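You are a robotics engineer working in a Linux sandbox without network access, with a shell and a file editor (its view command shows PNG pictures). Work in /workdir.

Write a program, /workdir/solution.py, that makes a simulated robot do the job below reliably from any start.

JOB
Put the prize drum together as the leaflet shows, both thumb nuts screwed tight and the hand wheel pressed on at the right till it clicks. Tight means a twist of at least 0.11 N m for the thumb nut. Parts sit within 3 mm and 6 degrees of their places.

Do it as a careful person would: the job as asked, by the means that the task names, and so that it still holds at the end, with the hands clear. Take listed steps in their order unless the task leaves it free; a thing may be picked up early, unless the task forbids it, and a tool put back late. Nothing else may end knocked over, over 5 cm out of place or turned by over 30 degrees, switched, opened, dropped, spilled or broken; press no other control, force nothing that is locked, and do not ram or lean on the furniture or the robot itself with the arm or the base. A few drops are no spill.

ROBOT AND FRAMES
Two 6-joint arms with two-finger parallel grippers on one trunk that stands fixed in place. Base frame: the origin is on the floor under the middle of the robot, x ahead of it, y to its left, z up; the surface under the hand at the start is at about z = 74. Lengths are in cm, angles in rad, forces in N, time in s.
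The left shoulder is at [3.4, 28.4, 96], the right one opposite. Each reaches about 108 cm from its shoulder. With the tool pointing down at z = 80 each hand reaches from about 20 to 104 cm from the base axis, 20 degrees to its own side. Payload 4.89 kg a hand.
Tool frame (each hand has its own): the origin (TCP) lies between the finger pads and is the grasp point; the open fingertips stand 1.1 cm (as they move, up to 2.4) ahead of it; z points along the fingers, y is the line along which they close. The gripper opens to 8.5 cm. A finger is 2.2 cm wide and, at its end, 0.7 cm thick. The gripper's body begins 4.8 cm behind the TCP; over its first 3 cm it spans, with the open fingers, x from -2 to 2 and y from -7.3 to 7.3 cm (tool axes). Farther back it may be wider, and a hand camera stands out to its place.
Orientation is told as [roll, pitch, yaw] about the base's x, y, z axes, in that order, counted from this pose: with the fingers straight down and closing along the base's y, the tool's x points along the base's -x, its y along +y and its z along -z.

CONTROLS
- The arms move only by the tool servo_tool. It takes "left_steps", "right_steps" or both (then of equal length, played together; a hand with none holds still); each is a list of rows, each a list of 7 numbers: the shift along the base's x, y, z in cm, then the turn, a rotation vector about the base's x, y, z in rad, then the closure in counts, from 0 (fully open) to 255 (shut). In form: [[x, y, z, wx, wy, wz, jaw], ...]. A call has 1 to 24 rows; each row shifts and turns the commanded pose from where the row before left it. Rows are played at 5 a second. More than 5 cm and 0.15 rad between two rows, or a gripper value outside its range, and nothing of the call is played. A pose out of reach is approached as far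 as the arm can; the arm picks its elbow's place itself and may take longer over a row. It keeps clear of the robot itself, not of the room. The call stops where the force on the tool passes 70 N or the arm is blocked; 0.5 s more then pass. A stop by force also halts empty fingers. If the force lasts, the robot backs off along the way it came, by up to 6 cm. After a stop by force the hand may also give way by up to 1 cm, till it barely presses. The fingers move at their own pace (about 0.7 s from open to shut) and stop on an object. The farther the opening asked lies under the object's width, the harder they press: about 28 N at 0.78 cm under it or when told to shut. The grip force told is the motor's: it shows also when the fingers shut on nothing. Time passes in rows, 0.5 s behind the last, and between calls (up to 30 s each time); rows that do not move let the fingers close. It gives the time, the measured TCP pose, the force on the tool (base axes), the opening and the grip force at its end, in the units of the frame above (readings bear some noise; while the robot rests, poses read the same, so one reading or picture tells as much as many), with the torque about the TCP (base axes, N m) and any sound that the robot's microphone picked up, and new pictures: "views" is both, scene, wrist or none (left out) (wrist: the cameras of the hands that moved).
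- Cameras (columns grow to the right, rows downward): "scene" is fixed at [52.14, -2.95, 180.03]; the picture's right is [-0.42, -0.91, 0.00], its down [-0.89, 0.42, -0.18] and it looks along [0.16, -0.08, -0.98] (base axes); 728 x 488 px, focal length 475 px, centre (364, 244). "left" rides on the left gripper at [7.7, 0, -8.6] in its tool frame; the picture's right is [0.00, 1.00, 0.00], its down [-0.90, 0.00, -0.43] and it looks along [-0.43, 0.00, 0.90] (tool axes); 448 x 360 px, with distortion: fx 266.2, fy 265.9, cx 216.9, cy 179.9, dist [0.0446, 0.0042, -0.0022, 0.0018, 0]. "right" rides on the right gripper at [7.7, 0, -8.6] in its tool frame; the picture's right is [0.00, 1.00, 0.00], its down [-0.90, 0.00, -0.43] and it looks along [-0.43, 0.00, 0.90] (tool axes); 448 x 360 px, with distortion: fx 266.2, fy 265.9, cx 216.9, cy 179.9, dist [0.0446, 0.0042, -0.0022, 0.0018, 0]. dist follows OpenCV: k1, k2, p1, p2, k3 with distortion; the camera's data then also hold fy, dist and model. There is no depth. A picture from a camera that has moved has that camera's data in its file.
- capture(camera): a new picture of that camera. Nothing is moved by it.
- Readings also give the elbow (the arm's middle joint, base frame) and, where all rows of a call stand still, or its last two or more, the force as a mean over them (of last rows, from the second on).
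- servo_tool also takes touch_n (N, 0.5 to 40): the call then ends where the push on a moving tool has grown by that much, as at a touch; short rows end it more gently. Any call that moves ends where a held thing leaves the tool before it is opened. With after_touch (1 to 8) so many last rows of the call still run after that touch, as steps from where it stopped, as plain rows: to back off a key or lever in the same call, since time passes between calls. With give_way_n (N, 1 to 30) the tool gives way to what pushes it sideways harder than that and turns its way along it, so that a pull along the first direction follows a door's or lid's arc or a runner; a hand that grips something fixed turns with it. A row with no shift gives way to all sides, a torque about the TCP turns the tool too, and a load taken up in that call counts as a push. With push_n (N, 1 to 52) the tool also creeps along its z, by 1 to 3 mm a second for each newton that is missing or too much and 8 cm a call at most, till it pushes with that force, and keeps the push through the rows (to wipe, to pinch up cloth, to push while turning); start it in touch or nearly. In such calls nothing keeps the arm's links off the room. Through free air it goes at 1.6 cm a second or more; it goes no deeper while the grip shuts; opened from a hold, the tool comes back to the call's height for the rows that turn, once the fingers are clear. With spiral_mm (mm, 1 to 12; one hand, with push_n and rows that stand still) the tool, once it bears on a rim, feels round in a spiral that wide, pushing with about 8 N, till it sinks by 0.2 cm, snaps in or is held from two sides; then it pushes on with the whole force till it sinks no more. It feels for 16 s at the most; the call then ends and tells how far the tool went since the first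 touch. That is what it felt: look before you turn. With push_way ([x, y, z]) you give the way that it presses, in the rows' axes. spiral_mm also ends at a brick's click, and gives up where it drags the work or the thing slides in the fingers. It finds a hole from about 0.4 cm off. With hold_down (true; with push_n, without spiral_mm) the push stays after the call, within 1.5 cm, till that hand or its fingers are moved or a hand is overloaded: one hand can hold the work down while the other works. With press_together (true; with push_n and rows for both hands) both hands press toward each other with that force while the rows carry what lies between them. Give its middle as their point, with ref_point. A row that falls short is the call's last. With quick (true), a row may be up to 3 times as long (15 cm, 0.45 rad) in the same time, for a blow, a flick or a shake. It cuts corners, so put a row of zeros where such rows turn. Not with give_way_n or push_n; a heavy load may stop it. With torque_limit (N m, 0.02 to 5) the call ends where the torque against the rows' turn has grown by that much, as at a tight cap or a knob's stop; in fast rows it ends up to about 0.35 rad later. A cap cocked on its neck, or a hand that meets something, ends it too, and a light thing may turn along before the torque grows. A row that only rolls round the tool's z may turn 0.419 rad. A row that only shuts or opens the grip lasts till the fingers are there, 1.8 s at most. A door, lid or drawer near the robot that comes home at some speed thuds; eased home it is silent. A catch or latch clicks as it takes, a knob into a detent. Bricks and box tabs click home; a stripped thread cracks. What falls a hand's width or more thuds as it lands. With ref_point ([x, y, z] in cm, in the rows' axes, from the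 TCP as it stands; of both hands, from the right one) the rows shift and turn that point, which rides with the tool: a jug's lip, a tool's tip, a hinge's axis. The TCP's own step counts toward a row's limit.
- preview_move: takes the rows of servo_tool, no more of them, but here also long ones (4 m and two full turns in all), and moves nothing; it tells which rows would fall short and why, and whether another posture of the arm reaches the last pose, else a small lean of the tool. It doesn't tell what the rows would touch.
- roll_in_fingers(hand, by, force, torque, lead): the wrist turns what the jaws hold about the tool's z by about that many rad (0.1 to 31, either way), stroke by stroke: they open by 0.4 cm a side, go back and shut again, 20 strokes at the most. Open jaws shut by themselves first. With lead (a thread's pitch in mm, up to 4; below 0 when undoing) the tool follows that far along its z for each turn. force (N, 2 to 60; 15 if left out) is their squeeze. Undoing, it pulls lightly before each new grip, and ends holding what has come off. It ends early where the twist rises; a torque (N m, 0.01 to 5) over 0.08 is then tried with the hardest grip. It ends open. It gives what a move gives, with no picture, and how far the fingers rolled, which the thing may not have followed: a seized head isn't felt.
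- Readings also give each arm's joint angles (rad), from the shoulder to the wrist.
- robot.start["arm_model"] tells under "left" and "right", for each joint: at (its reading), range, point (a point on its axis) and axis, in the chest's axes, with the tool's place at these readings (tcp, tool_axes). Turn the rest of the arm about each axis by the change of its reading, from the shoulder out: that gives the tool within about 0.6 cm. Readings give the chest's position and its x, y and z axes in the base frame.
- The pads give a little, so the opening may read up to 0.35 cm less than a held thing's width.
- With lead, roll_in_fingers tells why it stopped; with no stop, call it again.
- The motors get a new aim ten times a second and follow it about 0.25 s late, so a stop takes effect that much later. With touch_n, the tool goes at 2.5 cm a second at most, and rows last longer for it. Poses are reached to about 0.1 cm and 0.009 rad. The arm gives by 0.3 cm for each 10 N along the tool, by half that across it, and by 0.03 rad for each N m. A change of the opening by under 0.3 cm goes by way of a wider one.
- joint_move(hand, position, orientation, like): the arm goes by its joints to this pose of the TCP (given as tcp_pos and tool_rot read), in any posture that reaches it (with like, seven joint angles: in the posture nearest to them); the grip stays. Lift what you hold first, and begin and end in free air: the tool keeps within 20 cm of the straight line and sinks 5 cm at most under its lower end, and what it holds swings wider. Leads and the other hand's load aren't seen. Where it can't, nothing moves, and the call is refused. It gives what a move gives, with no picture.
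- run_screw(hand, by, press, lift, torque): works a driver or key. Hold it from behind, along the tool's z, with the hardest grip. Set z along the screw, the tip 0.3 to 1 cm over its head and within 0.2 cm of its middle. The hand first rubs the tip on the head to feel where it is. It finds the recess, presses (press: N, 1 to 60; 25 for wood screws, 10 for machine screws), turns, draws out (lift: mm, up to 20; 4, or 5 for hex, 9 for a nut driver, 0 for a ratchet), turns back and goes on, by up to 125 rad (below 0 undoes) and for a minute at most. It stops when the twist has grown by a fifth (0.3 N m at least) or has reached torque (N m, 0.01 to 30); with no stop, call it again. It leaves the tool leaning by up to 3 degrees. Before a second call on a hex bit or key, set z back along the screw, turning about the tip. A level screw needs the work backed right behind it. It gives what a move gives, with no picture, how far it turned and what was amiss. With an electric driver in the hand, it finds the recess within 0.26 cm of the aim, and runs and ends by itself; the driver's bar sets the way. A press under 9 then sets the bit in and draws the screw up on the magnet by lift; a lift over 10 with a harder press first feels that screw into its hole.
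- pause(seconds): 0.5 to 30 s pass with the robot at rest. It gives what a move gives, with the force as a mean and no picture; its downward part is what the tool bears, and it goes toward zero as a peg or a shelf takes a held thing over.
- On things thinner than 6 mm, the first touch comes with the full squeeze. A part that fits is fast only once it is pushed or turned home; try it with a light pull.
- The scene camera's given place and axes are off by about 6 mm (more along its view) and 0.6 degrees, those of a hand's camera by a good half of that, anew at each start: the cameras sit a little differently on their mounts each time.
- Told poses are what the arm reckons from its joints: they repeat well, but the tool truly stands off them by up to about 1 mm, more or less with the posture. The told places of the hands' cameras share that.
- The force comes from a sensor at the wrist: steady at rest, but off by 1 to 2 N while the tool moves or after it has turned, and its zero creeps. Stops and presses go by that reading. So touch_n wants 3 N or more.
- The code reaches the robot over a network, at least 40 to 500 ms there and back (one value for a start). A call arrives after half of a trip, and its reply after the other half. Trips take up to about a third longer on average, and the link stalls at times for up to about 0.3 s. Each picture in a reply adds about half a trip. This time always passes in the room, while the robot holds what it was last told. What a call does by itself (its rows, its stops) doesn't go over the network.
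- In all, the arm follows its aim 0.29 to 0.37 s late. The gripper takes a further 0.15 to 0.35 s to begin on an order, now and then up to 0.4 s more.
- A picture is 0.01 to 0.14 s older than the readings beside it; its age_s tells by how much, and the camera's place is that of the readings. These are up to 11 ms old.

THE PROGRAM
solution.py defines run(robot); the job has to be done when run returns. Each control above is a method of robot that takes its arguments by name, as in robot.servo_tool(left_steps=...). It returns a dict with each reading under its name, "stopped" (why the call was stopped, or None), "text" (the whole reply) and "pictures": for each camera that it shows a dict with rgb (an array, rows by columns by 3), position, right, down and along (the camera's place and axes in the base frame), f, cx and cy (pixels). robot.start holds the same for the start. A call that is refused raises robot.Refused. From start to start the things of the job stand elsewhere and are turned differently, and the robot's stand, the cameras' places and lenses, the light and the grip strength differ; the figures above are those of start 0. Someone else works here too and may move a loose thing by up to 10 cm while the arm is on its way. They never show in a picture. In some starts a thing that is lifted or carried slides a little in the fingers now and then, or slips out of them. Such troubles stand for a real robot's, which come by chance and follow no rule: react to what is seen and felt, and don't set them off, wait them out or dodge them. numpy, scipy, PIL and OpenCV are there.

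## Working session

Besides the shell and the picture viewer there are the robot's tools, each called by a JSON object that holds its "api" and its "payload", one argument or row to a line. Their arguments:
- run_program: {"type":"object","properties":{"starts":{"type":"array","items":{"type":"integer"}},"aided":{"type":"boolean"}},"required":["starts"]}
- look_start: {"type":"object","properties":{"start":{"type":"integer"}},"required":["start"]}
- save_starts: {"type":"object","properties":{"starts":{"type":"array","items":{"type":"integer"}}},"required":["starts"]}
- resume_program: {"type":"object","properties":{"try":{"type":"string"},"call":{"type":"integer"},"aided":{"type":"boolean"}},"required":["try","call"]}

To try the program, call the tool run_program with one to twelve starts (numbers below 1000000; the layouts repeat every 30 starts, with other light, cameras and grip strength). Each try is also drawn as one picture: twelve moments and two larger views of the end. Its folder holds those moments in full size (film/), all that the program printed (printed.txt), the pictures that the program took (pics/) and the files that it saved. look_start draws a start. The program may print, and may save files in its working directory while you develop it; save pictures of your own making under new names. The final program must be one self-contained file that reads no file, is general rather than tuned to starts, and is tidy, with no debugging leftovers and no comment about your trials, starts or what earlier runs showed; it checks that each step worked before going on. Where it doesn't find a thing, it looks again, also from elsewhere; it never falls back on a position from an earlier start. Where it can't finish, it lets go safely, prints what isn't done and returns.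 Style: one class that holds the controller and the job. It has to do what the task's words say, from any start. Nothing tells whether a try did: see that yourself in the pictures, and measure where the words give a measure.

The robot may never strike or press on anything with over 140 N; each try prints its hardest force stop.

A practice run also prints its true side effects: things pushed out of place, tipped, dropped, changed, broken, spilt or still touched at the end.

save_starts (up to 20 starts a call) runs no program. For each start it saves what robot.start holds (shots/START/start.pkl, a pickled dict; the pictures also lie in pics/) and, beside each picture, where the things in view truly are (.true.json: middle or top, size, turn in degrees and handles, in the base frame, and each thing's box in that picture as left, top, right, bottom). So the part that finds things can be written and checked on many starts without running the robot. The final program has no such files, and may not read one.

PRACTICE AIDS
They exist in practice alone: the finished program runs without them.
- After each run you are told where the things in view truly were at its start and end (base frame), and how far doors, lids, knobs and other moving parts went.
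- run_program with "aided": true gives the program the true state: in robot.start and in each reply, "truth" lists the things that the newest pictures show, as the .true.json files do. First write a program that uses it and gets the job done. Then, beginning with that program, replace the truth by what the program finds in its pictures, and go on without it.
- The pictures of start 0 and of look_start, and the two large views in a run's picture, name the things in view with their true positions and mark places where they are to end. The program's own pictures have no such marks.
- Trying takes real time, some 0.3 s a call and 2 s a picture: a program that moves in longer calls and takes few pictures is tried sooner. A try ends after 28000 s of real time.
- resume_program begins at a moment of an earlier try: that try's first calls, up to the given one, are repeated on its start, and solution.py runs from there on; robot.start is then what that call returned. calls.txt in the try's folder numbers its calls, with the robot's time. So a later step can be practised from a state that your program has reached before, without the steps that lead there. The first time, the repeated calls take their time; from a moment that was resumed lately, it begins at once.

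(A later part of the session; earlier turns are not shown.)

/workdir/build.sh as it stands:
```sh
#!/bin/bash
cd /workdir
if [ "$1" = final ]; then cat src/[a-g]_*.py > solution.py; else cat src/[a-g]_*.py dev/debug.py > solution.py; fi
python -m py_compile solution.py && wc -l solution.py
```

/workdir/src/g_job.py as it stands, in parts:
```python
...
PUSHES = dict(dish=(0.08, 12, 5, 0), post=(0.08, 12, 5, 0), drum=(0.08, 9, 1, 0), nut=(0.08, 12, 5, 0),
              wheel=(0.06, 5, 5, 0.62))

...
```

```bash
cd /workdir && cat src/a_head.py src/c_parts.py; cat dev/off.py; cat dev/debug.py; ls; ls runs 2>/dev/null | tail -5
```

```text
"""Puts the prize drum together as its leaflet shows.

Lengths are in cm and angles in rad.  A pose is a 4 x 4 matrix in the robot's base frame.
"""
import itertools
import math

import cv2
import numpy as np
from scipy.optimize import linprog
from scipy.spatial.transform import Rotation

X, Y, Z = np.eye(3)
DEG = math.pi / 180
TABLE = 74.0
FELT = TABLE + 0.8
HANDS = ("left", "right")


# ---------------------------------------------------------------------------- geometry

def unit(v):
    return v / np.maximum(np.linalg.norm(v, axis=-1, keepdims=True), 1e-12)


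def turn(vector):
    return Rotation.from_rotvec(vector).as_matrix()


def turn_between(a, b):
    """The rotation vector that takes the axes a to the axes b."""
    return Rotation.from_matrix(b @ a.T).as_rotvec()


def angle(a, b):
    return math.acos(np.clip(unit(a) @ unit(b), -1, 1))


def pose(position=(0, 0, 0), axes=np.eye(3)):
    result = np.eye(4)
    result[:3, :3], result[:3, 3] = axes, position
    return result


def flat(x, y, z, yaw):
    return pose((x, y, z), turn(Z * yaw))


def yaw_of(frame):
    return math.atan2(frame[1, 0], frame[0, 0])


def inverse(frame):
    return pose(-frame[:3, :3].T @ frame[:3, 3], frame[:3, :3].T)


def apply(frame, points):
    return np.asarray(points, float) @ frame[:3, :3].T + frame[:3, 3]


def shifted(frame, shift):
    return pose(frame[:3, 3] + shift, frame[:3, :3])


def turned(frame, vector, pivot):
    spin = turn(vector)
    return pose(pivot + spin @ (frame[:3, 3] - pivot), spin @ frame[:3, :3])


def along(direction, hint):
    """Axes whose z is the direction and whose x lies as near to the hint as it can."""
    z = unit(direction)
    y = unit(np.cross(z, hint))
    return np.stack([np.cross(y, z), y, z], 1)

# ---------------------------------------------------------------------------- the kit

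BASE_TOP = 2.8
SOCKETS = (np.array([6.8, 3.0, 0.8]), np.array([-6.8, 3.0, 0.8]))
RECESS = np.array([0.0, -5.2, 2.2])
AXLE = np.array([0.0, 3.0, 11.3])
RACK_HOLES = (4.5 * X, -4.5 * X)
STUD_TOP = 12.28
NUT_WIDTH = 2.7
LONG_END, SHORT_END, SLEEVE_END = 10.38, 8.13, 5.87


def half_stud(side):
    a = np.linspace(0.59, math.pi - 0.59, 6)
    ring = np.stack([0.79 * np.cos(a), side * 0.79 * np.sin(a), np.zeros(6)], 1)
    return solid(ring + 11.24 * Z, ring + STUD_TOP * Z, "yellow")


SHAFT = (lathe([(0.63, -SLEEVE_END), (0.63, -2.5)], 16, colour="yellow")
         + lathe([(0.63, 2.5), (0.63, SLEEVE_END)], 16, colour="yellow")
         + lathe([(0.39, -SHORT_END), (0.39, -SLEEVE_END)], 16)
         + lathe([(0.39, SLEEVE_END), (0.39, LONG_END)], 16))
MODELS = dict(
    leaflet=shape([solid(oblong(42, 0.3, 0, 0, -9.5), oblong(42, 0.3, 26.5, 0, 5.5), "white"),
                   solid(oblong(42, 19, 0), oblong(42, 2, 26, 0, 6.3), drawn=False)]),
    tray=shape([block(25, 26, 0, 0.8, drawn=False)]
               + [block(0.5, 26, 0, 1.4, side * 12.25, 0, drawn=False) for side in (1, -1)]
               + [block(25, 0.5, 0, 1.4, 0, side * 12.75, drawn=False) for side in (1, -1)],
               [closed(oblong(24, 25, 1.4))], "green"),
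    rack=shape([block(15, 5, 0, 1.6, colour="timber")]),
    base=shape([block(19.9, 16.9, 0, BASE_TOP, colour="timber")],
               [closed(oblong(1.66, 2.26, BASE_TOP, *socket[:2])) for socket in SOCKETS]
               + [closed(circle(2.35, BASE_TOP, 24, *RECESS[:2]))]),
    dish=shape(lathe([(2.13, 0), (2.71, 2.25)], colour="white")),
    post=shape([block(1.6, 2.2, 0, 10.1, colour="timber"), half_stud(1), half_stud(-1)]
               + [block(1.6, 0.66, 10.1, 11.24, 0, side * 0.77, colour="timber") for side in (1, -1)]),
    drum=shape(lathe([(5.0, -2.5), (5.19, -2.3), (5.19, 2.3), (5.0, 2.5)], 8, colour="red") + SHAFT),
    nut=shape(lathe([(1.325, 0), (1.325, 1.72)], colour="yellow"), [closed(circle(0.8, 0, 16))], "shade"),
    wheel=shape(lathe([(0.96, 0), (0.96, 1.4), (1.8, 1.4), (2.09, 1.65), (2.09, 2.6), (1.8, 2.92)], colour="blue")))

# Once mounted, the drum spins freely: its body is then only something in the way, with no known outline.
MOUNTED = dict(MODELS, drum=shape(lathe([(5.2, -2.5), (5.2, 2.5)], 16, drawn=False) + SHAFT))

# For each kind of thing: how many there are; the colour, radius and height of the patch that it shows from above;
# how far from that patch to search for it; the middle of its body; and the ways it can rest, the usual one first
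# (a tilt in degrees about its x and y, and the yaws that look different).
KINDS = dict(
    leaflet=dict(count=1, colour="white", radius=12, height=8, search=22, middle=0,
                 rests=[(0, 0, range(-138, -41, 8))]),
    tray=dict(count=2, colour="green", radius=11, height=1, search=6, middle=0, rests=[(0, 0, range(-135, -44, 6))]),
    base=dict(count=1, colour="timber", radius=8, height=2.9, search=5, middle=0, rests=[(0, 0, range(0, 360, 6))]),
    rack=dict(count=1, colour="timber", radius=3.5, height=1.6, search=6, middle=0, rests=[(0, 0, range(0, 180, 6))]),
    post=dict(count=2, colour="timber", radius=1.5, height=1.5, search=4, middle=6.0,
              rests=[(0, 0, range(0, 180, 10)), (90, 0, range(0, 360, 8)), (0, 90, range(0, 360, 8))]),
    drum=dict(count=1, colour="red", radius=3.5, height=7, search=3, middle=0,
              rests=[(90, 0, range(0, 360, 6)), (49, 0, range(0, 360, 10)), (122, 0, range(0, 360, 10))]),
    dish=dict(count=1, colour="white", radius=2.5, height=2, search=2, middle=1.1,
              rests=[(0, 0, [0]), (76, 0, range(0, 360, 20)), (180, 0, [0])]),
    wheel=dict(count=1, colour="blue", radius=2, height=2.2, search=2, middle=2.1,
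               rests=[(0, 0, [0]), (57, 0, range(0, 360, 20)), (90, 0, range(0, 360, 20)), (180, 0, [0])]),
    nut=dict(count=2, colour="yellow", radius=1.3, height=1.5, search=2, middle=0.9,
             rests=[(0, 0, [0]), (90, 0, range(0, 360, 20)), (180, 0, [0])]))
STUD = dict(colour="yellow", radius=0.7, height=STUD_TOP)
PARTS = ("post", "drum", "dish", "wheel", "nut")
SKINS = {kind: edge_points(MODELS[kind]["solids"], 0.4) for kind in PARTS}

# The leaflet's steps: a name, the kind of part, its pose on the base, the way out of that place, and how deep it goes.
NUT_RUN = 0.45
STEPS = [("the dish in the recess", "dish", pose(RECESS), Z, 0.6),
         ("the right post in its socket", "post", pose(SOCKETS[0]), Z, 2.0),
         ("the left post in its socket", "post", pose(SOCKETS[1]), Z, 2.0),
         ("the drum in the posts' slots", "drum", pose(AXLE, along(X, Y)), Z, 2.17),
         ("the right thumb nut screwed tight", "nut", pose(SOCKETS[0] + (11.25 + NUT_RUN) * Z), Z, 0.58),
         ("the left thumb nut screwed tight", "nut", pose(SOCKETS[1] + (11.25 + NUT_RUN) * Z), Z, 0.58),
         ("the hand wheel pressed on", "wheel", pose(AXLE + 9.0 * X, along(X, Y)), X, 1.4)]


def resting(kind, rest, x, y, floor, yaw):
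    """The pose of a thing that rests on a floor with the middle of its body over x, y."""
    axes = turn(Z * yaw) @ turn(np.array([rest[0], rest[1], 0]) * DEG)
    lowest = (corners_of(MODELS[kind]["solids"]) @ axes[2]).min()
    return pose((x - axes[0, 2] * KINDS[kind]["middle"], y - axes[1, 2] * KINDS[kind]["middle"], floor - lowest), axes)


def leanings(yaw):
    """The ways in which a post can rest when it is stuck aslant in the mouth of a hole that has this yaw."""
    yaws = [yaw / DEG, yaw / DEG + 180]
    return [rest for lean in (8, 14, 20) for rest in ((lean, 0, yaws), (0, lean, yaws))]


def middle_of(thing):
    return apply(thing["frame"], KINDS[thing["kind"]]["middle"] * Z)


def floor_under(points, things):
    """The height of the table, a tray's felt or the base's top under these points."""
    height = np.full(np.shape(points)[:-1], TABLE)
    for thing in things:
        if thing["kind"] in ("tray", "base"):
            corner = thing["model"]["solids"][0]["corners"].max(0)
            inside = (np.abs(apply(inverse(thing["frame"]), points)[..., :2]) < corner[:2]).all(-1)
            height = np.where(inside, TABLE + corner[2], height)
    return height


def fingertip(width):
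    """How far ahead of the TCP the fingers end at this opening."""
    return math.sqrt(5.715 ** 2 - (width / 2 - 0.6) ** 2) - 3.28


def pads(width):
    """The outline, in the tool frame, that the finger pads show against what lies beyond them."""
    path = np.array([[0.84, 0.6, 0], [0.84, 0, 0], [-1.1, 0, 0], [-1.1, 0, -3.73], [-1.1, 0.4, -3.73]])
    path += [0.03, 0.495 * width + 0.015, fingertip(width) - 0.085]
    return shape([], [path, path * [1, -1, 1]])


def fingers(width):
    """Bodies, in the tool frame, that cover all that the hand's camera sees of the gripper."""
    tip, bodies = fingertip(width), []
    for side in (1, -1):
        bodies.append(solid(oblong(2.5, 2.3, tip - 3.9, 0, side * (width / 2 + 1.05)),
                            oblong(2.5, 1.0, tip + 0.1, 0, side * (width / 2 + 0.4))))
        bodies.append(solid(oblong(4.2, 6.0, -8.0, 0, side * 3.4),
                            oblong(4.2, 3.0, tip - 3.6, 0, side * (width / 2 + 1.3))))
    return bodies


# offsets of the parts from their places on the base, from the truth of the last views
import sys; sys.path.insert(0,'/workdir/dev')
from vw import *
NOM={'prize drum':[(1.125,3,11.3)],'hand wheel':[(10.47,3,11.3)],'catch dish':[(0,-5.2,3.33)],'drum post':[(6.8,3,6.95),(-6.8,3,6.95)],'thumb nut':[(6.8,3,13.0),(-6.8,3,13.0)]}
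for d in sorted(glob.glob('/workdir/runs/%s*'%sys.argv[1])):
    V=views(d); last={}
    for n in sorted(V)[-2:]:
        names={t['name'] for t in V[n]['truth']}
        for k in names: last[k]=[t for t in V[n]['truth'] if t['name']==k]
    b=last['drum base'][0]; P=[t['centre'] for t in last['drum post']]
    B=inverse(flat(*b['centre'][:2],74,b['yaw']*DEG)); s=d[-12:]
    for k,ns in NOM.items():
        for t in last.get(k,[]):
            e=min((apply(B,t['centre'])-n for n in ns),key=np.linalg.norm); s+=' %s(%.2f %.2f)'%(k.split()[-1][0:2],*e[:2])
    print(s)


# ======================= development hooks (never in the final file)
import pickle, time, traceback
np.set_printoptions(suppress=True, precision=2, linewidth=200)
LOG = open("log.txt", "w"); VIEWS = []; NC = [0]; SETBACKS = [0]; MAXCALLS = 700; MAXSET = 4
def say(*a): print(*a, file=LOG, flush=True)
def vec(v, n=2): return "(" + " ".join("%.*f" % (n, x) for x in v) + ")"
def fr(f): return vec(f[:3, 3]) + "z" + vec(f[:3, 2]) + "y%.0f" % (yaw_of(f) / DEG)
def rs(t): return "r%d/%d" % t["rest"][:2] if t.get("rest") else "p%.0f" % (angle(t["frame"][:3, 2], Z) / DEG)
def wrap(name, before=None, after=None):
    old = getattr(DrumAssembly, name)
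    def new(self, *a, **k):
        if before: before(self, *a, **k)
        try: r = old(self, *a, **k)
        except (RuntimeError, LookupError) as e:
            if not getattr(e, "told", 0): say("!!", name, "c%d" % NC[0], e); e.told = 1
            SETBACKS[0] += name == "attempt"
            raise
        if after: after(self, r, *a, **k)
        return r
    setattr(DrumAssembly, name, new)
class Tap:
    def __init__(s, r): s.r = r; s.start = r.start; s.Refused = r.Refused
    def __getattr__(s, n):
        def f(**k):
            if NC[0] > MAXCALLS or SETBACKS[0] > MAXSET: raise KeyboardInterrupt
            r = getattr(s.r, n)(**k); NC[0] += 1
            if n == "capture": return r
            ex = [l[:150].replace("the force on the tool changed by as much as was asked", "touch").split("; the commanded")[0] for l in r["text"].split("\n") if not l.startswith(("t:", "left_", "right_", "chest", "left joints", "right joints", "taken", "picture", "left:", "right:"))]
            h = "left" if "left_steps" in k or k.get("hand") == "left" else "right"
            if ex or "touch_n" in k or "push_n" in k:
                say("    c%d" % NC[0], h[0], k.get("touch_n", ""), vec(r[h + "_tcp_pos"]), "F" + vec(r[h + "_contact_force"], 1), "w", r[h + "_gripper_width"], "; ".join(ex))
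            return r
        return f
def after_view(s, v, camera, reply):
    v["n"] = len(VIEWS) + 1
    VIEWS.append(dict({k: v[k] for k in ("camera", "focal", "centre", "dist", "screens", "tool", "n", "number") if k in v}, rgb=v["rgb"].astype(np.uint8), name=camera, cast=s.casts[camera],
                      things=[dict(t) for t in s.things], load=s.load and dict(s.load), truth=reply.get("truth"), expected=dict(s.expected), models=dict(s.models)))
    say("view", v["n"], camera, "c%d" % NC[0], "t%.0f" % s.readings["t"], fr(v["tool"]) if "tool" in v else "", "mount" + vec(s.mounts[camera][:3, 3]) + "w%.2f" % s.width(camera) if camera in HANDS and s.width(camera) > 8.4 else "")
wrap("view_of", after=after_view)
def after_survey(s, r, v, kinds):
    say("   things", "; ".join("%s%s %s y%.0f m%.2f s%.2f" % (t["kind"], vec(middle_of(t), 1), rs(t), yaw_of(t["frame"]) / DEG, t["match"], t["support"]) for t in s.things if t.get("seen_in") == v["number"]),
        "| missing", [k for k in KINDS if len(s.known(k)) < s.expected[k]])
    VIEWS[-1].setdefault("fits", []).extend((t["model"], t["frame"]) for t in s.things if t.get("seen_in") == v["number"])
wrap("survey", after=after_survey)
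wrap("plan", after=lambda s, p, *a: say("  plan", p["thing"]["kind"], "%.1f" % p["cost"], p["hand"], p["width"], fr(p["tool"]), ("spot " + fr(p["spot"]["frame"])) if p["spot"] else "ROUGH" if p["rough"] else ""))
wrap("borne", after=lambda s, r, h: say("  borne", s.load and s.load["kind"], "%.2f" % r))
wrap("lay_aside", before=lambda s: say("  lay aside"))
wrap("mount", before=lambda s, kind, *a: say("=== mount", kind, "c%d" % NC[0], "t%.0f" % s.readings["t"], "cpu %.0f" % time.process_time()))
wrap("push_home", after=lambda s, r, tool, out, depth: say("  push", s.load["kind"], r, fr(tool), "err", vec((s.tool(s.load["hand"]) - tool)[:3, 3])))
wrap("is_caught", after=lambda s, r, *a: say("  caught", r))
wrap("sits", after=lambda s, r, *a: say("  sits", a[1], r))
for n in ("call", "move", "travel", "pick_up", "insert", "line_up", "attempt", "reach_for", "measure_load", "measure_base", "tighten", "placing_pose", "approach", "comb"): wrap(n)
_refind = refind
def refind(view, thing, *a):
    r = _refind(view, thing, *a)
    d = step_between(thing["frame"], r["frame"]); d[:3] = apply(r["frame"] - thing["frame"], thing["pivot"])
    import sys
    say("   refind", sys._getframe(1).f_code.co_name[-4:], fr(r["frame"]), "moved", vec(d[:3] @ thing["axes"]), vec(d[3:] @ thing["axes"] / DEG, 1), "m%.2f s%.2f L%.0f" % (r["match"], r["support"], r["length"]))
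    VIEWS[-1].setdefault("fits", []).append((r["model"], r["frame"], view["screens"])); VIEWS[-1].setdefault("refinds", []).append((sys._getframe(1).f_code.co_name, thing, a, view["screens"], r))
    return r
_convincing = convincing
def convincing(r, foreseen):
    ok = _convincing(r, foreseen)
    if not ok and (foreseen or r["match"] > 0.7): say("     rejected", "foreseen" if foreseen else "", r["kind"], vec(middle_of(r), 1), "%s m%.2f s%.2f" % (rs(r), r["match"], r["support"]))
    return ok
_run = run
def run(robot):
    try: _run(Tap(robot))
    except KeyboardInterrupt: print("CUT OFF by the dev hook")
    except Exception as e: say(traceback.format_exc()); print("CRASH", repr(e)[:200])
    finally:
        say("end cpu %.0f" % time.process_time()); pickle.dump(VIEWS, open("views.pkl", "wb"))
__pycache__
build.sh
dev
pics
runs
shots
solution.py
src
start0
v
032_start177
032_start178
032_start179
032_start180
033_start178
```

```bash
cd /workdir && python dev/off.py 03 2>&1 | tail -40; for d in runs/032_*; do echo $d; grep -B4 'push wheel' $d/log.txt | cut -c1-200 | tail -5; done
```

```text
Traceback (most recent call last):
  File "/workdir/dev/off.py", line 6, in <module>
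    V=views(d); last={}
  File "/workdir/dev/vw.py", line 8, in views
    return {v['n']:v for v in pickle.load(open(d+'/views.pkl','rb'))}
                                          ~~~~^^^^^^^^^^^^^^^^^^^^^
FileNotFoundError: [Errno 2] No such file or directory: '/workdir/runs/030_start147/views.pkl'
runs/032_start168
   refind load (63.87 -26.86 87.00)z(-1.00 -0.08 0.00)y-62 moved (-0.03 0.05 0.16) (0.1 -0.0 0.0) m1.10 s0.97 L266
   refind base (75.37 -22.95 73.93)z(-0.00 0.00 1.00)y-176 moved (-0.00 -0.01 -0.07) (-0.1 -0.1 -0.1) m1.03 s0.81 L361
    c282 r 5 (63.20 -26.96 85.95) F(-0.4 -0.3 1.9) w 4.17 
    c283 r 5 (64.27 -26.86 86.01) F(-2.2 -0.1 2.2) w 4.17 heard: snap; stopped in row 23 (right hand): touch
  push wheel True (63.66 -26.81 85.92)z(0.71 0.04 -0.71)y-175 err (-0.06 -0.15 0.09)
runs/032_start170
   refind load (80.42 -1.85 86.40)z(0.94 0.35 -0.01)y-71 moved (0.03 0.00 0.09) (-0.5 0.0 -0.0) m1.25 s0.88 L309
   refind base (70.34 -9.29 73.97)z(0.00 -0.00 1.00)y20 moved (-0.24 0.03 -0.03) (0.1 0.1 -0.6) m0.90 s0.60 L303
    c295 l 5 (80.93 -1.71 86.10) F(2.2 0.7 0.8) w 4.12 stopped in row 23 (left hand): touch
    c297 l 5 (79.84 -2.10 86.16) F(3.2 1.3 2.9) w 4.12 heard: snap; stopped in row 24 (left hand): touch
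  push wheel True (80.16 -2.08 86.06)z(-0.32 -0.57 -0.75)y4 err (0.28 0.19 0.10)
runs/032_start171
   refind load (52.74 -6.77 87.07)z(-0.47 0.88 -0.01)y104 moved (-0.03 -0.01 -0.00) (-0.1 0.0 -0.0) m1.20 s0.89 L238
   refind base (60.99 -15.81 73.95)z(-0.00 0.00 1.00)y118 moved (-0.03 0.04 -0.05) (-0.2 -0.0 -0.1) m0.95 s0.71 L347
    c330 r 5 (52.52 -6.13 86.06) F(-1.3 1.6 1.7) w 4.12 
    c331 r 5 (53.16 -7.17 86.08) F(-1.6 2.3 2.2) w 4.12 heard: snap; stopped in row 24 (right hand): touch
  push wheel True (52.78 -6.70 86.01)z(0.33 -0.63 -0.70)y118 err (0.08 0.06 0.07)
runs/032_start172
   refind load (68.10 -6.42 83.59)z(0.96 -0.27 -0.01)y-106 moved (0.00 -0.00 0.00) (0.2 -0.1 -0.1) m1.06 s0.74 L235
   refind base (55.67 -6.38 73.86)z(0.00 -0.00 1.00)y-16 moved (-0.00 -0.11 -0.14) (0.1 0.0 0.3) m1.08 s0.80 L591
    c295 r 5 (68.12 -7.12 85.96) F(0.3 0.3 -0.3) w 4.16 
    c296 r 5 (67.12 -6.80 86.06) F(2.7 -0.4 -0.3) w 4.16 heard: snap; stopped in row 22 (right hand): touch
  push wheel True (67.75 -7.07 86.01)z(-0.61 0.38 -0.70)y178 err (-0.01 0.11 0.04)
runs/032_start173
   refind load (86.11 -29.47 83.31)z(0.10 -1.00 0.00)y-174 moved (-0.00 0.11 0.10) (0.1 -0.2 -0.2) m0.99 s0.82 L229
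   refind base (82.00 -17.92 74.01)z(0.00 -0.00 1.00)y-84 moved (-0.00 0.05 0.01) (0.1 0.2 0.2) m1.12 s0.79 L523
    c326 r 5 (86.13 -29.88 86.26) F(0.7 0.1 -1.2) w 4.16 
    c327 r 5 (85.93 -28.80 86.26) F(0.1 -3.1 -0.2) w 4.16 heard: snap; stopped in row 24 (right hand): touch
  push wheel True (86.20 -29.40 86.17)z(-0.08 0.70 -0.71)y95 err (-0.16 0.04 0.08)
runs/032_start174
   refind load (65.63 -7.97 87.11)z(-0.89 0.46 -0.01)y64 moved (-0.06 -0.04 0.01) (-0.2 0.0 -0.0) m1.13 s0.98 L243
   refind base (77.55 -10.92 74.06)z(-0.00 0.00 1.00)y152 moved (-0.06 -0.05 0.06) (-0.1 -0.2 -0.1) m1.04 s0.84 L348
    c360 r 5 (64.98 -7.82 86.03) F(-2.7 2.2 1.8) w 4.17 
    c361 r 5 (66.06 -8.39 86.10) F(-1.7 1.4 2.7) w 4.17 heard: snap; stopped in row 24 (right hand): touch
  push wheel True (65.61 -8.05 86.04)z(0.62 -0.33 -0.71)y152 err (-0.15 -0.03 0.05)
runs/032_start175
   refind load (68.89 1.37 87.15)z(0.02 1.00 -0.00)y-136 moved (-0.04 0.04 -0.06) (-0.2 0.0 -0.0) m1.11 s0.96 L231
   refind base (71.78 -10.55 73.99)z(0.00 0.00 1.00)y89 moved (0.09 0.06 -0.01) (-0.2 0.0 0.6) m1.00 s0.83 L341
    c279 l 5 (68.90 1.78 85.95) F(-0.2 0.6 1.6) w 4.12 
    c280 l 5 (68.91 0.80 86.01) F(0.1 2.1 2.0) w 4.12 heard: snap; stopped in row 22 (left hand): touch
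  push wheel True (68.92 1.34 85.92)z(-0.01 -0.71 -0.70)y89 err (0.03 0.14 0.09)
runs/032_start176
   refind load (77.89 -28.98 87.07)z(0.10 -1.00 -0.00)y5 moved (-0.00 0.01 0.03) (-0.2 -0.0 0.0) m1.08 s0.97 L243
   refind base (73.68 -17.36 74.05)z(0.00 -0.00 1.00)y-85 moved (-0.04 0.11 0.05) (0.2 0.1 -0.2) m1.01 s0.71 L348
    c310 r 5 (77.76 -29.31 86.02) F(-0.2 -0.7 -1.1) w 4.11 
    c311 r 5 (77.60 -28.45 86.07) F(1.3 -1.5 0.9) w 4.11 heard: snap; stopped in row 20 (right hand): touch
  push wheel True (77.76 -28.89 86.02)z(-0.06 0.70 -0.71)y-85 err (-0.12 -0.25 0.07)
runs/032_start177
   refind load (54.21 -19.75 86.53)z(-0.89 -0.46 -0.01)y119 moved (-0.05 0.03 0.05) (-0.6 -0.1 0.0) m1.10 s0.92 L315
   refind base (63.58 -11.44 73.92)z(-0.00 -0.00 1.00)y-152 moved (0.20 0.14 -0.08) (0.1 -0.2 0.1) m0.97 s0.59 L284
    c277 r 5 (53.88 -19.88 86.13) F(-1.2 -0.6 1.2) w 4.1 stopped in row 23 (right hand): touch
    c279 r 5 (54.80 -19.28 86.16) F(-1.6 -1.0 0.6) w 4.1 heard: snap; stopped in row 23 (right hand): touch
  push wheel True (54.65 -19.51 86.03)z(0.44 0.22 -0.87)y-152 err (-0.41 -0.11 0.13)
runs/032_start178
runs/032_start179
   refind load (78.18 -9.02 84.85)z(1.00 -0.09 -0.00)y85 moved (-0.03 -0.09 -0.11) (0.2 -0.0 -0.1) m1.01 s0.78 L266
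   refind base (66.32 -10.86 74.01)z(-0.00 -0.01 1.00)y-5 moved (0.16 0.12 0.01) (0.3 -0.0 0.4) m1.03 s0.82 L386
    c341 r 5 (78.35 -9.26 86.18) F(0.5 0.1 -0.7) w 4.06 
    c342 r 5 (77.23 -9.27 86.13) F(3.2 0.4 -0.3) w 4.06 heard: snap; stopped in row 23 (right hand): touch
  push wheel True (77.92 -9.08 86.12)z(-0.23 0.27 -0.93)y179 err (0.00 -0.26 0.05)
runs/032_start180
   refind base (72.42 -16.91 73.94)z(0.00 -0.00 1.00)y-54 moved (-0.11 0.25 -0.06) (0.2 0.1 0.1) m1.04 s0.75 L268
    c306 r 5 (82.04 -24.97 86.12) F(1.7 -1.8 0.8) w 4.13 stopped in row 23 (right hand): touch
    c308 r 5 (81.38 -23.89 86.16) F(2.6 -4.3 3.6) w 4.13 heard: snap
    c309 r 5 (81.31 -23.84 86.17) F(2.6 -3.9 3.1) w 4.13 stopped in row 9 (right hand): touch
  push wheel True (81.58 -24.30 86.06)z(-0.15 0.22 -0.96)y-53 err (0.08 -0.08 0.10)
```

```bash
cd /workdir && python dev/off.py 031_ 2>&1 | tail -40; python dev/off.py 032_ 2>&1 | tail -40; sed -n 1,40p runs/032_start180/printed.txt; ls runs/032_start180
```

```text
031_start152 dr(-0.26 0.06) wh(-0.30 0.07) di(0.03 -0.01) po(0.07 0.04) po(-0.05 -0.04) nu(0.17 0.04) nu(-0.15 -0.03)
031_start158 dr(-0.21 -0.03) wh(-0.18 -0.05) di(0.06 -0.09) po(0.04 0.00) po(0.03 -0.05) nu(0.04 0.00) nu(-0.07 -0.08)
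031_start159 dr(-0.09 -0.06) wh(-0.11 -0.02) di(-0.02 -0.13) po(-0.07 0.08) po(-0.10 -0.06) nu(-0.19 -0.10) nu(-0.07 0.08)
031_start160 dr(-0.09 0.07) wh(-0.12 0.09) di(0.04 0.03) po(-0.09 0.15) po(-0.02 0.04) nu(-0.02 0.04) nu(-0.09 0.15)
031_start161 dr(-0.25 0.02) wh(-0.24 -0.12) di(0.06 -0.05) po(-0.08 0.06) po(0.11 -0.02) nu(0.21 -0.03) nu(-0.17 0.17)
031_start162 dr(-0.09 0.03) wh(-0.04 -0.02) di(0.00 0.08) po(-0.01 0.05) po(0.02 0.12) nu(0.02 0.12) nu(-0.01 0.05)
031_start163 dr(-0.07 0.05) wh(-0.12 0.01) di(0.02 -0.02) po(-0.03 -0.02) po(0.06 -0.06) nu(0.06 -0.06) nu(-0.13 0.01)
031_start164 dr(-0.21 -0.10) wh(-0.27 -0.09) di(0.08 0.04) po(0.18 -0.04) po(-0.05 -0.02) nu(0.29 0.04) nu(-0.15 -0.00)
031_start165 dr(-0.13 0.03) wh(-0.17 -0.15) di(0.03 0.00) po(-0.00 -0.02) po(0.10 -0.07) nu(-0.04 0.07) nu(0.10 -0.07)
031_start166 dr(0.00 0.00) wh(0.05 -0.05) di(-0.03 -0.02) po(0.11 0.09) po(0.08 0.02) nu(0.08 0.02) nu(0.11 0.09)
031_start167 dr(-0.24 0.06) wh(-0.23 0.12) di(0.08 0.05) po(-0.05 0.04) po(-0.10 -0.04) nu(-0.10 -0.04) nu(-0.05 0.04)
031_start169 dr(-0.32 -0.02) wh(-0.28 -0.05) di(-0.03 -0.06) po(-0.13 0.01) po(0.09 -0.05) nu(-0.23 -0.01) nu(0.09 -0.05)
032_start168 dr(-0.11 0.04) wh(-0.03 0.08) di(0.04 -0.02) po(-0.07 0.04) po(-0.11 -0.01) nu(-0.07 0.04) nu(-0.21 -0.00)
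032_start170 dr(-0.20 -0.03) wh(-0.11 -0.01) di(0.02 -0.06) po(-0.06 0.06) po(0.01 -0.04) nu(-0.15 0.10) nu(0.01 -0.04)
032_start171 dr(-0.16 -0.12) wh(-0.11 -0.13) di(-0.04 0.01) po(0.07 -0.09) po(-0.02 -0.06) nu(-0.15 -0.10) nu(0.12 0.00)
032_start172 dr(-0.02 0.02) wh(0.04 -0.09) di(0.03 0.01) po(0.07 -0.10) po(0.12 -0.03) nu(0.12 -0.03) nu(0.07 -0.10)
032_start173 dr(-0.02 -0.10) wh(-0.02 -0.18) di(-0.05 -0.02) po(-0.06 -0.09) po(-0.02 0.03) nu(-0.02 0.03) nu(-0.06 -0.09)
032_start174 dr(-0.17 0.11) wh(-0.17 0.21) di(0.04 0.01) po(-0.07 -0.09) po(0.06 0.08) nu(-0.12 0.00) nu(0.06 0.08)
032_start175 dr(0.02 -0.08) wh(0.08 -0.02) di(-0.01 -0.00) po(0.05 0.02) po(-0.05 -0.02) nu(-0.15 -0.02) nu(0.15 0.02)
032_start176 dr(0.03 -0.09) wh(0.03 -0.00) di(0.04 -0.02) po(-0.01 0.02) po(-0.07 -0.09) nu(-0.01 0.02) nu(-0.17 -0.08)
032_start177 dr(0.11 -0.03) wh(0.11 -0.13) di(-0.09 -0.08) po(0.07 -0.09) po(-0.10 -0.01) nu(0.16 -0.13) nu(-0.10 -0.01)
032_start178 dr(0.25 -0.04) wh(-10.85 -35.07) di(-0.01 0.01) po(0.08 -0.01) po(-0.01 0.00) nu(5.10 25.01) nu(-4.12 31.08)
032_start179 dr(-0.08 0.00) wh(-0.09 0.02) di(0.05 -0.02) po(-0.09 0.01) po(-0.04 0.10) nu(-0.09 0.01) nu(-0.04 0.10)
032_start180 dr(-0.31 -0.01) wh(-0.27 -0.02) di(0.04 -0.02) po(0.04 -0.06) po(-0.11 -0.08) nu(-0.19 -0.03) nu(0.09 0.03)
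The prize drum is put together.
calls.txt
film
film.png
log.txt
pics
printed.txt
solution.py
views.pkl
```

```bash
cd /workdir && sed -i 's/wheel=(0.06, 5, 5, 0.62))/wheel=(0.06, 5, 5, 0.68))/' src/g_job.py && grep -n 'wheel=(0.06' src/g_job.py && ./build.sh final && python -m pyflakes solution.py 2>&1 | head; grep -n 'open(\|pickle\|truth' solution.py; cp solution.py dev/final_v1.py
```

```text
11:              wheel=(0.06, 5, 5, 0.68))
1620 solution.py
python3.13: No module named pyflakes
```

{"api": "run_program", "payload": {
  "starts": [181,182,183,184,185,186,187,188,189,190,191,192]
}}

```text
start 181: the program ran to its end; ended at 941 s after 362 calls; force stops 0; side effects: none; picture: runs/034_start181/film.png
truly, at the start (base frame, cm): drum base middle [73.4, -10.3, 75.4], turned -87.0 degrees; drum post middle [61.4, 19.6, 80.9], turned 0.0 degrees; drum post middle [70.4, 19.6, 80.9], turned 0.0 degrees; prize drum middle [68.1, -37.2, 79.6], turned 152.0 degrees; catch dish middle [70.2, 7.1, 75.1], turned 17.0 degrees; thumb nut middle [63.3, 31.3, 75.7], turned -136.0 degrees; thumb nut middle [60.5, 25.5, 75.7], turned 119.0 degrees; hand wheel middle [59.7, -30.7, 76.2], turned -141.0 degrees; drum wheel tray middle [63.7, -36.1, 74.7], turned -96.0 degrees; drum post tray middle [63.9, 25.1, 75.2], turned -90.0 degrees
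truly, at the end (base frame, cm): drum base middle [73.4, -10.3, 75.4], turned -87.0 degrees; drum post middle [76.8, -16.9, 80.9], turned 93.0 degrees; drum post middle [76.0, -3.2, 81.0], turned -87.0 degrees; prize drum middle [76.5, -11.2, 85.3], turned -177.0 degrees; catch dish middle [68.3, -10.5, 77.3], turned 20.0 degrees; thumb nut middle [76.0, -3.1, 87.0], turned 167.0 degrees; thumb nut middle [76.8, -16.9, 87.0], turned 145.0 degrees; hand wheel middle [77.0, -20.5, 85.3], turned 3.0 degrees; drum wheel tray middle [63.7, -36.1, 74.7], turned -96.0 degrees
Setback with the left post in its socket: the post has slipped in the fingers.
The prize drum is put together.

start 182: the program ran to its end; ended at 858 s after 327 calls; force stops 0; side effects: none; picture: runs/034_start182/film.png
truly, at the start (base frame, cm): drum base middle [63.8, -16.8, 75.4], turned 93.0 degrees; drum post middle [64.7, 12.6, 80.9], turned 2.0 degrees; drum post middle [73.7, 12.9, 80.9], turned 2.0 degrees; prize drum middle [69.5, -47.4, 79.6], turned 139.0 degrees; catch dish middle [46.8, 1.0, 75.1], turned -11.0 degrees; thumb nut middle [73.4, 24.2, 75.7], turned -109.0 degrees; thumb nut middle [64.3, 28.0, 75.7], turned -72.0 degrees; hand wheel middle [50.9, -43.5, 75.4], turned 146.0 degrees; drum post tray middle [67.0, 18.2, 75.2], turned -88.0 degrees; drum wheel tray middle [65.3, -45.7, 74.7], turned -105.0 degrees
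truly, at the end (base frame, cm): drum base middle [63.8, -16.8, 75.4], turned 93.0 degrees; drum post middle [60.5, -10.2, 80.9], turned 93.0 degrees; drum post middle [61.2, -23.8, 81.0], turned -87.0 degrees; prize drum middle [60.7, -15.9, 85.3], turned -176.0 degrees; catch dish middle [69.0, -16.5, 77.3], turned -8.0 degrees; thumb nut middle [60.5, -10.2, 87.0], turned -165.0 degrees; thumb nut middle [61.2, -23.9, 87.0], turned -77.0 degrees; hand wheel middle [60.2, -6.6, 85.3], turned 3.0 degrees
The prize drum is put together.

start 183: the program ran to its end; ended at 824 s after 298 calls; force stops 0; side effects: none; picture: runs/034_start183/film.png
truly, at the start (base frame, cm): drum base middle [69.2, -16.1, 75.4], turned 101.0 degrees; drum post middle [62.5, 12.0, 80.9], turned 0.0 degrees; drum post middle [71.5, 12.0, 80.9], turned 0.0 degrees; prize drum middle [71.7, -44.3, 79.6], turned 163.0 degrees; catch dish middle [49.2, 0.1, 75.1], turned -139.0 degrees; thumb nut middle [81.1, 9.1, 74.9], turned 19.0 degrees; thumb nut middle [69.1, 7.0, 75.7], turned -130.0 degrees; hand wheel middle [51.4, -33.7, 75.4], turned 84.0 degrees; drum wheel tray middle [67.2, -44.4, 74.7], turned -81.0 degrees; drum post tray middle [65.0, 17.5, 75.2], turned -90.0 degrees
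truly, at the end (base frame, cm): drum base middle [69.2, -16.2, 75.4], turned 101.0 degrees; drum post middle [67.6, -23.5, 81.0], turned -79.0 degrees; drum post middle [65.0, -10.1, 80.9], turned 101.0 degrees; prize drum middle [66.1, -15.8, 85.3], turned -169.0 degrees; catch dish middle [74.3, -15.1, 77.3], turned -144.0 degrees; thumb nut middle [65.0, -10.0, 87.0], turned -22.0 degrees; thumb nut middle [67.6, -23.5, 87.0], turned -113.0 degrees; hand wheel middle [64.2, -6.6, 85.3], turned 11.0 degrees
The prize drum is put together.

start 184: the program ran to its end; ended at 1030 s after 423 calls; force stops 0; side effects: none; picture: runs/034_start184/film.png
truly, at the start (base frame, cm): drum base middle [53.1, -4.1, 75.4], turned 17.0 degrees; drum post middle [54.0, 19.2, 80.9], turned -5.0 degrees; drum post middle [62.9, 18.4, 80.9], turned -5.0 degrees; prize drum middle [61.2, -40.9, 79.6], turned 164.0 degrees; catch dish middle [55.8, 33.4, 75.9], turned 28.0 degrees; thumb nut middle [49.1, 23.8, 75.7], turned 14.0 degrees; thumb nut middle [47.4, 31.8, 75.7], turned -100.0 degrees; hand wheel middle [47.8, -20.7, 75.4], turned 129.0 degrees; prize drum leaflet middle [89.4, -10.2, 87.3], turned -78.0 degrees; drum post tray middle [57.0, 24.5, 75.2], turned -95.0 degrees
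truly, at the end (base frame, cm): drum base middle [53.1, -4.1, 75.4], turned 17.0 degrees; drum post middle [58.7, 0.8, 80.9], turned 17.0 degrees; drum post middle [45.8, -3.2, 81.0], turned 17.0 degrees; prize drum middle [53.3, -0.9, 85.3], turned -73.0 degrees; catch dish middle [54.6, -9.1, 77.3], turned 29.0 degrees; thumb nut middle [45.8, -3.2, 87.0], turned 17.0 degrees; thumb nut middle [58.7, 0.8, 87.0], turned -93.0 degrees; hand wheel middle [62.3, 1.9, 85.3], turned 107.0 degrees; drum wheel tray middle [56.7, -41.1, 74.7], turned -80.0 degrees; drum post tray middle [57.0, 24.5, 75.2], turned -95.0 degrees
Setback with the left thumb nut screwed tight: the nut is not where it was.
The prize drum is put together.

start 185: the program ran to its end; ended at 823 s after 306 calls; force stops 0; side effects: none; picture: runs/034_start185/film.png
truly, at the start (base frame, cm): drum base middle [65.3, -11.5, 75.4], turned -135.0 degrees; drum post middle [64.2, 14.4, 80.9], turned -11.0 degrees; drum post middle [73.0, 12.6, 80.9], turned -11.0 degrees; prize drum middle [70.5, -45.4, 79.6], turned 143.0 degrees; catch dish middle [58.3, 17.5, 75.9], turned 3.0 degrees; thumb nut middle [76.2, 17.0, 75.7], turned 39.0 degrees; thumb nut middle [63.5, 29.9, 75.7], turned -9.0 degrees; hand wheel middle [63.1, -35.7, 76.2], turned -65.0 degrees; drum post tray middle [67.7, 19.3, 75.2], turned -101.0 degrees; drum wheel tray middle [66.4, -43.5, 74.7], turned -107.0 degrees; prize drum leaflet middle [96.7, -11.7, 87.3], turned -83.0 degrees
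truly, at the end (base frame, cm): drum base middle [65.3, -11.5, 75.4], turned -135.0 degrees; drum post middle [62.6, -18.5, 80.9], turned 45.0 degrees; drum post middle [72.3, -8.8, 81.0], turned 45.0 degrees; prize drum middle [66.8, -14.3, 85.3], turned -44.0 degrees; catch dish middle [61.5, -7.9, 77.3], turned 2.0 degrees; thumb nut middle [72.3, -8.7, 87.0], turned 33.0 degrees; thumb nut middle [62.6, -18.5, 87.0], turned -3.0 degrees; hand wheel middle [60.3, -20.9, 85.3], turned -45.0 degrees
The prize drum is put together.

start 186: the program ran to its end; ended at 831 s after 297 calls; force stops 0; side effects: none; picture: runs/034_start186/film.png
truly, at the start (base frame, cm): drum base middle [67.4, -10.9, 75.4], turned 142.0 degrees; drum post middle [61.9, 15.8, 80.9], turned -10.0 degrees; drum post middle [70.8, 14.2, 80.9], turned -10.0 degrees; prize drum middle [69.1, -44.4, 79.6], turned 153.0 degrees; catch dish middle [56.3, 22.5, 75.9], turned 37.0 degrees; thumb nut middle [76.4, 25.5, 75.7], turned -115.0 degrees; thumb nut middle [66.6, 27.7, 75.7], turned -124.0 degrees; hand wheel middle [61.5, -27.8, 75.4], turned 161.0 degrees; drum post tray middle [65.4, 20.7, 75.2], turned -100.0 degrees; drum wheel tray middle [64.6, -43.7, 74.7], turned -90.0 degrees
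truly, at the end (base frame, cm): drum base middle [67.4, -10.9, 75.4], turned 142.0 degrees; drum post middle [71.0, -17.5, 81.0], turned -38.0 degrees; drum post middle [60.2, -9.1, 80.9], turned -38.0 degrees; prize drum middle [64.8, -12.7, 85.3], turned 52.0 degrees; catch dish middle [70.6, -6.8, 77.3], turned 29.0 degrees; thumb nut middle [71.1, -17.5, 87.0], turned -115.0 degrees; thumb nut middle [60.2, -9.1, 87.0], turned -130.0 degrees; hand wheel middle [57.3, -7.0, 85.3], turned -127.0 degrees; drum wheel tray middle [64.6, -43.7, 74.7], turned -90.0 degrees
The prize drum is put together.

start 187: the program ran to its end; ended at 812 s after 304 calls; force stops 0; side effects: none; picture: runs/034_start187/film.png
truly, at the start (base frame, cm): drum base middle [61.7, -2.6, 75.4], turned -88.0 degrees; drum post middle [49.5, 19.2, 80.9], turned -4.0 degrees; drum post middle [58.5, 18.7, 80.9], turned -4.0 degrees; prize drum middle [60.3, -42.0, 79.6], turned 142.0 degrees; catch dish middle [41.7, 18.4, 75.9], turned -44.0 degrees; thumb nut middle [58.9, 29.3, 75.7], turned 71.0 degrees; thumb nut middle [50.9, 33.0, 75.7], turned 141.0 degrees; hand wheel middle [50.4, -20.4, 75.4], turned -9.0 degrees; prize drum leaflet middle [89.1, -5.3, 87.3], turned -74.0 degrees; drum wheel tray middle [56.0, -40.4, 74.7], turned -102.0 degrees; drum post tray middle [52.3, 24.6, 75.2], turned -94.0 degrees
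truly, at the end (base frame, cm): drum base middle [61.7, -2.6, 75.4], turned -88.0 degrees; drum post middle [64.5, 4.4, 81.0], turned 92.0 degrees; drum post middle [64.9, -9.3, 80.9], turned -88.0 degrees; prize drum middle [64.8, -3.6, 85.3], turned 2.0 degrees; catch dish middle [56.5, -2.8, 77.3], turned -42.0 degrees; thumb nut middle [64.5, 4.5, 87.0], turned 81.0 degrees; thumb nut middle [64.9, -9.4, 87.0], turned 88.0 degrees; hand wheel middle [65.1, -12.9, 85.3], turned 1.0 degrees; drum wheel tray middle [56.0, -40.4, 74.7], turned -102.0 degrees; drum post tray middle [52.3, 24.6, 75.2], turned -94.0 degrees
The prize drum is put together.

start 188: the program ran to its end; ended at 762 s after 316 calls; force stops 0; side effects: none; picture: runs/034_start188/film.png
truly, at the start (base frame, cm): drum base middle [62.1, -7.5, 75.4], turned 164.0 degrees; drum post middle [64.0, 23.0, 80.9], turned -7.0 degrees; drum post middle [73.0, 22.0, 80.9], turned -7.0 degrees; prize drum middle [69.6, -33.8, 79.6], turned 154.0 degrees; catch dish middle [79.2, 1.4, 75.1], turned -62.0 degrees; thumb nut middle [70.5, 32.6, 75.7], turned 57.0 degrees; thumb nut middle [58.9, 39.0, 75.7], turned 145.0 degrees; hand wheel middle [47.8, -24.0, 75.4], turned 61.0 degrees; drum post tray middle [67.2, 28.2, 75.2], turned -97.0 degrees; drum wheel tray middle [65.1, -33.2, 74.7], turned -90.0 degrees
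truly, at the end (base frame, cm): drum base middle [62.1, -7.5, 75.4], turned 164.0 degrees; drum post middle [67.9, -12.2, 81.0], turned -16.0 degrees; drum post middle [54.7, -8.5, 80.9], turned -16.0 degrees; prize drum middle [60.3, -10.1, 85.3], turned -105.0 degrees; catch dish middle [63.4, -2.4, 77.3], turned -63.0 degrees; thumb nut middle [54.7, -8.5, 87.0], turned 57.0 degrees; thumb nut middle [68.0, -12.2, 87.0], turned 10.0 degrees; hand wheel middle [51.3, -7.6, 85.3], turned 75.0 degrees
The prize drum is put together.

start 189: the program ran to its end; ended at 877 s after 337 calls; force stops 0; side effects: none; picture: runs/034_start189/film.png
truly, at the start (base frame, cm): drum base middle [64.9, -11.3, 75.4], turned 157.0 degrees; drum post middle [65.3, 13.8, 80.9], turned 8.0 degrees; drum post middle [74.2, 15.0, 80.9], turned 8.0 degrees; prize drum middle [71.9, -47.5, 79.6], turned 153.0 degrees; catch dish middle [61.0, 24.5, 75.9], turned -6.0 degrees; thumb nut middle [76.8, 19.7, 75.7], turned 6.0 degrees; thumb nut middle [69.0, 3.5, 74.9], turned 173.0 degrees; hand wheel middle [54.5, -30.2, 75.6], turned -151.0 degrees; drum post tray middle [67.0, 19.6, 75.2], turned -82.0 degrees; drum wheel tray middle [67.5, -46.4, 74.7], turned -97.0 degrees
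truly, at the end (base frame, cm): drum base middle [64.9, -11.3, 75.4], turned 157.0 degrees; drum post middle [57.5, -11.5, 80.9], turned -23.0 degrees; drum post middle [70.1, -16.7, 81.0], turned -22.0 degrees; prize drum middle [62.9, -13.7, 85.3], turned -112.0 degrees; catch dish middle [66.9, -6.5, 77.3], turned 3.0 degrees; thumb nut middle [70.2, -16.7, 87.0], turned -41.0 degrees; thumb nut middle [57.5, -11.5, 87.0], turned 159.0 degrees; hand wheel middle [54.3, -10.1, 85.3], turned -113.0 degrees
Setback with the dish in the recess: the fingers missed the dish.
The prize drum is put together.

start 190: the program ran to its end; ended at 1016 s after 440 calls; force stops 0; side effects: none; picture: runs/034_start190/film.png
truly, at the start (base frame, cm): drum base middle [72.4, -17.6, 75.4], turned -15.0 degrees; drum post middle [66.0, 15.0, 80.9], turned -3.0 degrees; drum post middle [75.0, 14.5, 80.9], turned -3.0 degrees; prize drum middle [76.9, -44.7, 79.6], turned 151.0 degrees; catch dish middle [60.1, -2.2, 75.1], turned 83.0 degrees; thumb nut middle [78.0, 27.0, 75.7], turned 151.0 degrees; thumb nut middle [66.1, 27.2, 75.7], turned 104.0 degrees; hand wheel middle [63.3, -54.2, 76.2], turned 10.0 degrees; drum post tray middle [68.8, 20.3, 75.2], turned -93.0 degrees; drum wheel tray middle [72.4, -45.2, 74.7], turned -76.0 degrees; prize drum leaflet middle [102.9, -14.1, 87.3], turned -96.0 degrees
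truly, at the end (base frame, cm): drum base middle [72.4, -17.6, 75.4], turned -15.0 degrees; drum post middle [79.7, -16.3, 80.9], turned -15.0 degrees; drum post middle [66.6, -12.9, 80.9], turned -15.0 degrees; prize drum middle [74.2, -15.0, 85.3], turned 75.0 degrees; catch dish middle [71.1, -22.6, 77.3], turned 84.0 degrees; thumb nut middle [66.6, -12.9, 87.0], turned 152.0 degrees; thumb nut middle [79.7, -16.3, 87.0], turned 35.0 degrees; hand wheel middle [83.2, -17.3, 85.3], turned 75.0 degrees
Setback with the left thumb nut screwed tight: the nut lies where no hand can take it.
The prize drum is put together.

start 191: the program ran to its end; ended at 859 s after 325 calls; force stops 0; side effects: none; picture: runs/034_start191/film.png
truly, at the start (base frame, cm): drum base middle [69.1, -9.0, 75.4], turned 97.0 degrees; drum post middle [56.9, 16.9, 80.9], turned -2.0 degrees; drum post middle [65.9, 16.6, 80.9], turned -2.0 degrees; prize drum middle [66.8, -37.8, 79.6], turned 158.0 degrees; catch dish middle [47.1, -1.3, 75.1], turned 133.0 degrees; thumb nut middle [70.0, 20.8, 75.7], turned 106.0 degrees; thumb nut middle [58.8, 20.8, 75.7], turned -85.0 degrees; hand wheel middle [49.0, -13.6, 75.4], turned 180.0 degrees; drum post tray middle [59.6, 22.3, 75.2], turned -92.0 degrees; drum wheel tray middle [62.2, -37.6, 74.7], turned -86.0 degrees; prize drum leaflet middle [93.8, -5.9, 87.3], turned -86.0 degrees
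truly, at the end (base frame, cm): drum base middle [69.1, -9.0, 75.4], turned 97.0 degrees; drum post middle [66.9, -16.1, 81.0], turned 97.0 degrees; drum post middle [65.3, -2.5, 81.0], turned -83.0 degrees; prize drum middle [66.0, -8.1, 85.3], turned 6.0 degrees; catch dish middle [74.3, -8.3, 77.3], turned 126.0 degrees; thumb nut middle [65.3, -2.5, 87.0], turned 43.0 degrees; thumb nut middle [66.9, -16.3, 87.0], turned -73.0 degrees; hand wheel middle [65.0, 1.2, 85.3], turned 7.0 degrees; drum wheel tray middle [62.2, -37.6, 74.7], turned -86.0 degrees; drum post tray middle [59.6, 22.3, 75.2], turned -92.0 degrees
The prize drum is put together.

start 192: the program ran to its end; ended at 788 s after 324 calls; force stops 0; side effects: none; picture: runs/034_start192/film.png
truly, at the start (base frame, cm): drum base middle [73.4, -12.9, 75.4], turned -73.0 degrees; drum post middle [71.6, 12.4, 80.9], turned 7.0 degrees; drum post middle [80.6, 13.6, 80.9], turned 7.0 degrees; prize drum middle [78.6, -43.1, 79.6], turned 143.0 degrees; catch dish middle [90.7, 8.5, 75.1], turned 25.0 degrees; thumb nut middle [102.8, 26.8, 74.9], turned -108.0 degrees; thumb nut middle [78.2, 19.2, 75.7], turned 168.0 degrees; hand wheel middle [65.6, -44.4, 76.2], turned 26.0 degrees; drum wheel tray middle [74.1, -42.4, 74.7], turned -92.0 degrees; drum post tray middle [73.4, 18.2, 75.2], turned -83.0 degrees
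truly, at the end (base frame, cm): drum base middle [73.4, -12.9, 75.4], turned -73.0 degrees; drum post middle [78.2, -18.6, 80.9], turned -73.0 degrees; drum post middle [74.3, -5.6, 81.0], turned -73.0 degrees; prize drum middle [76.6, -13.1, 85.3], turned -163.0 degrees; catch dish middle [68.4, -14.5, 77.3], turned 27.0 degrees; thumb nut middle [74.3, -5.7, 87.0], turned -120.0 degrees; thumb nut middle [78.2, -18.6, 87.0], turned 176.0 degrees; hand wheel middle [79.3, -22.1, 85.3], turned 17.0 degrees
The prize drum is put together.
```

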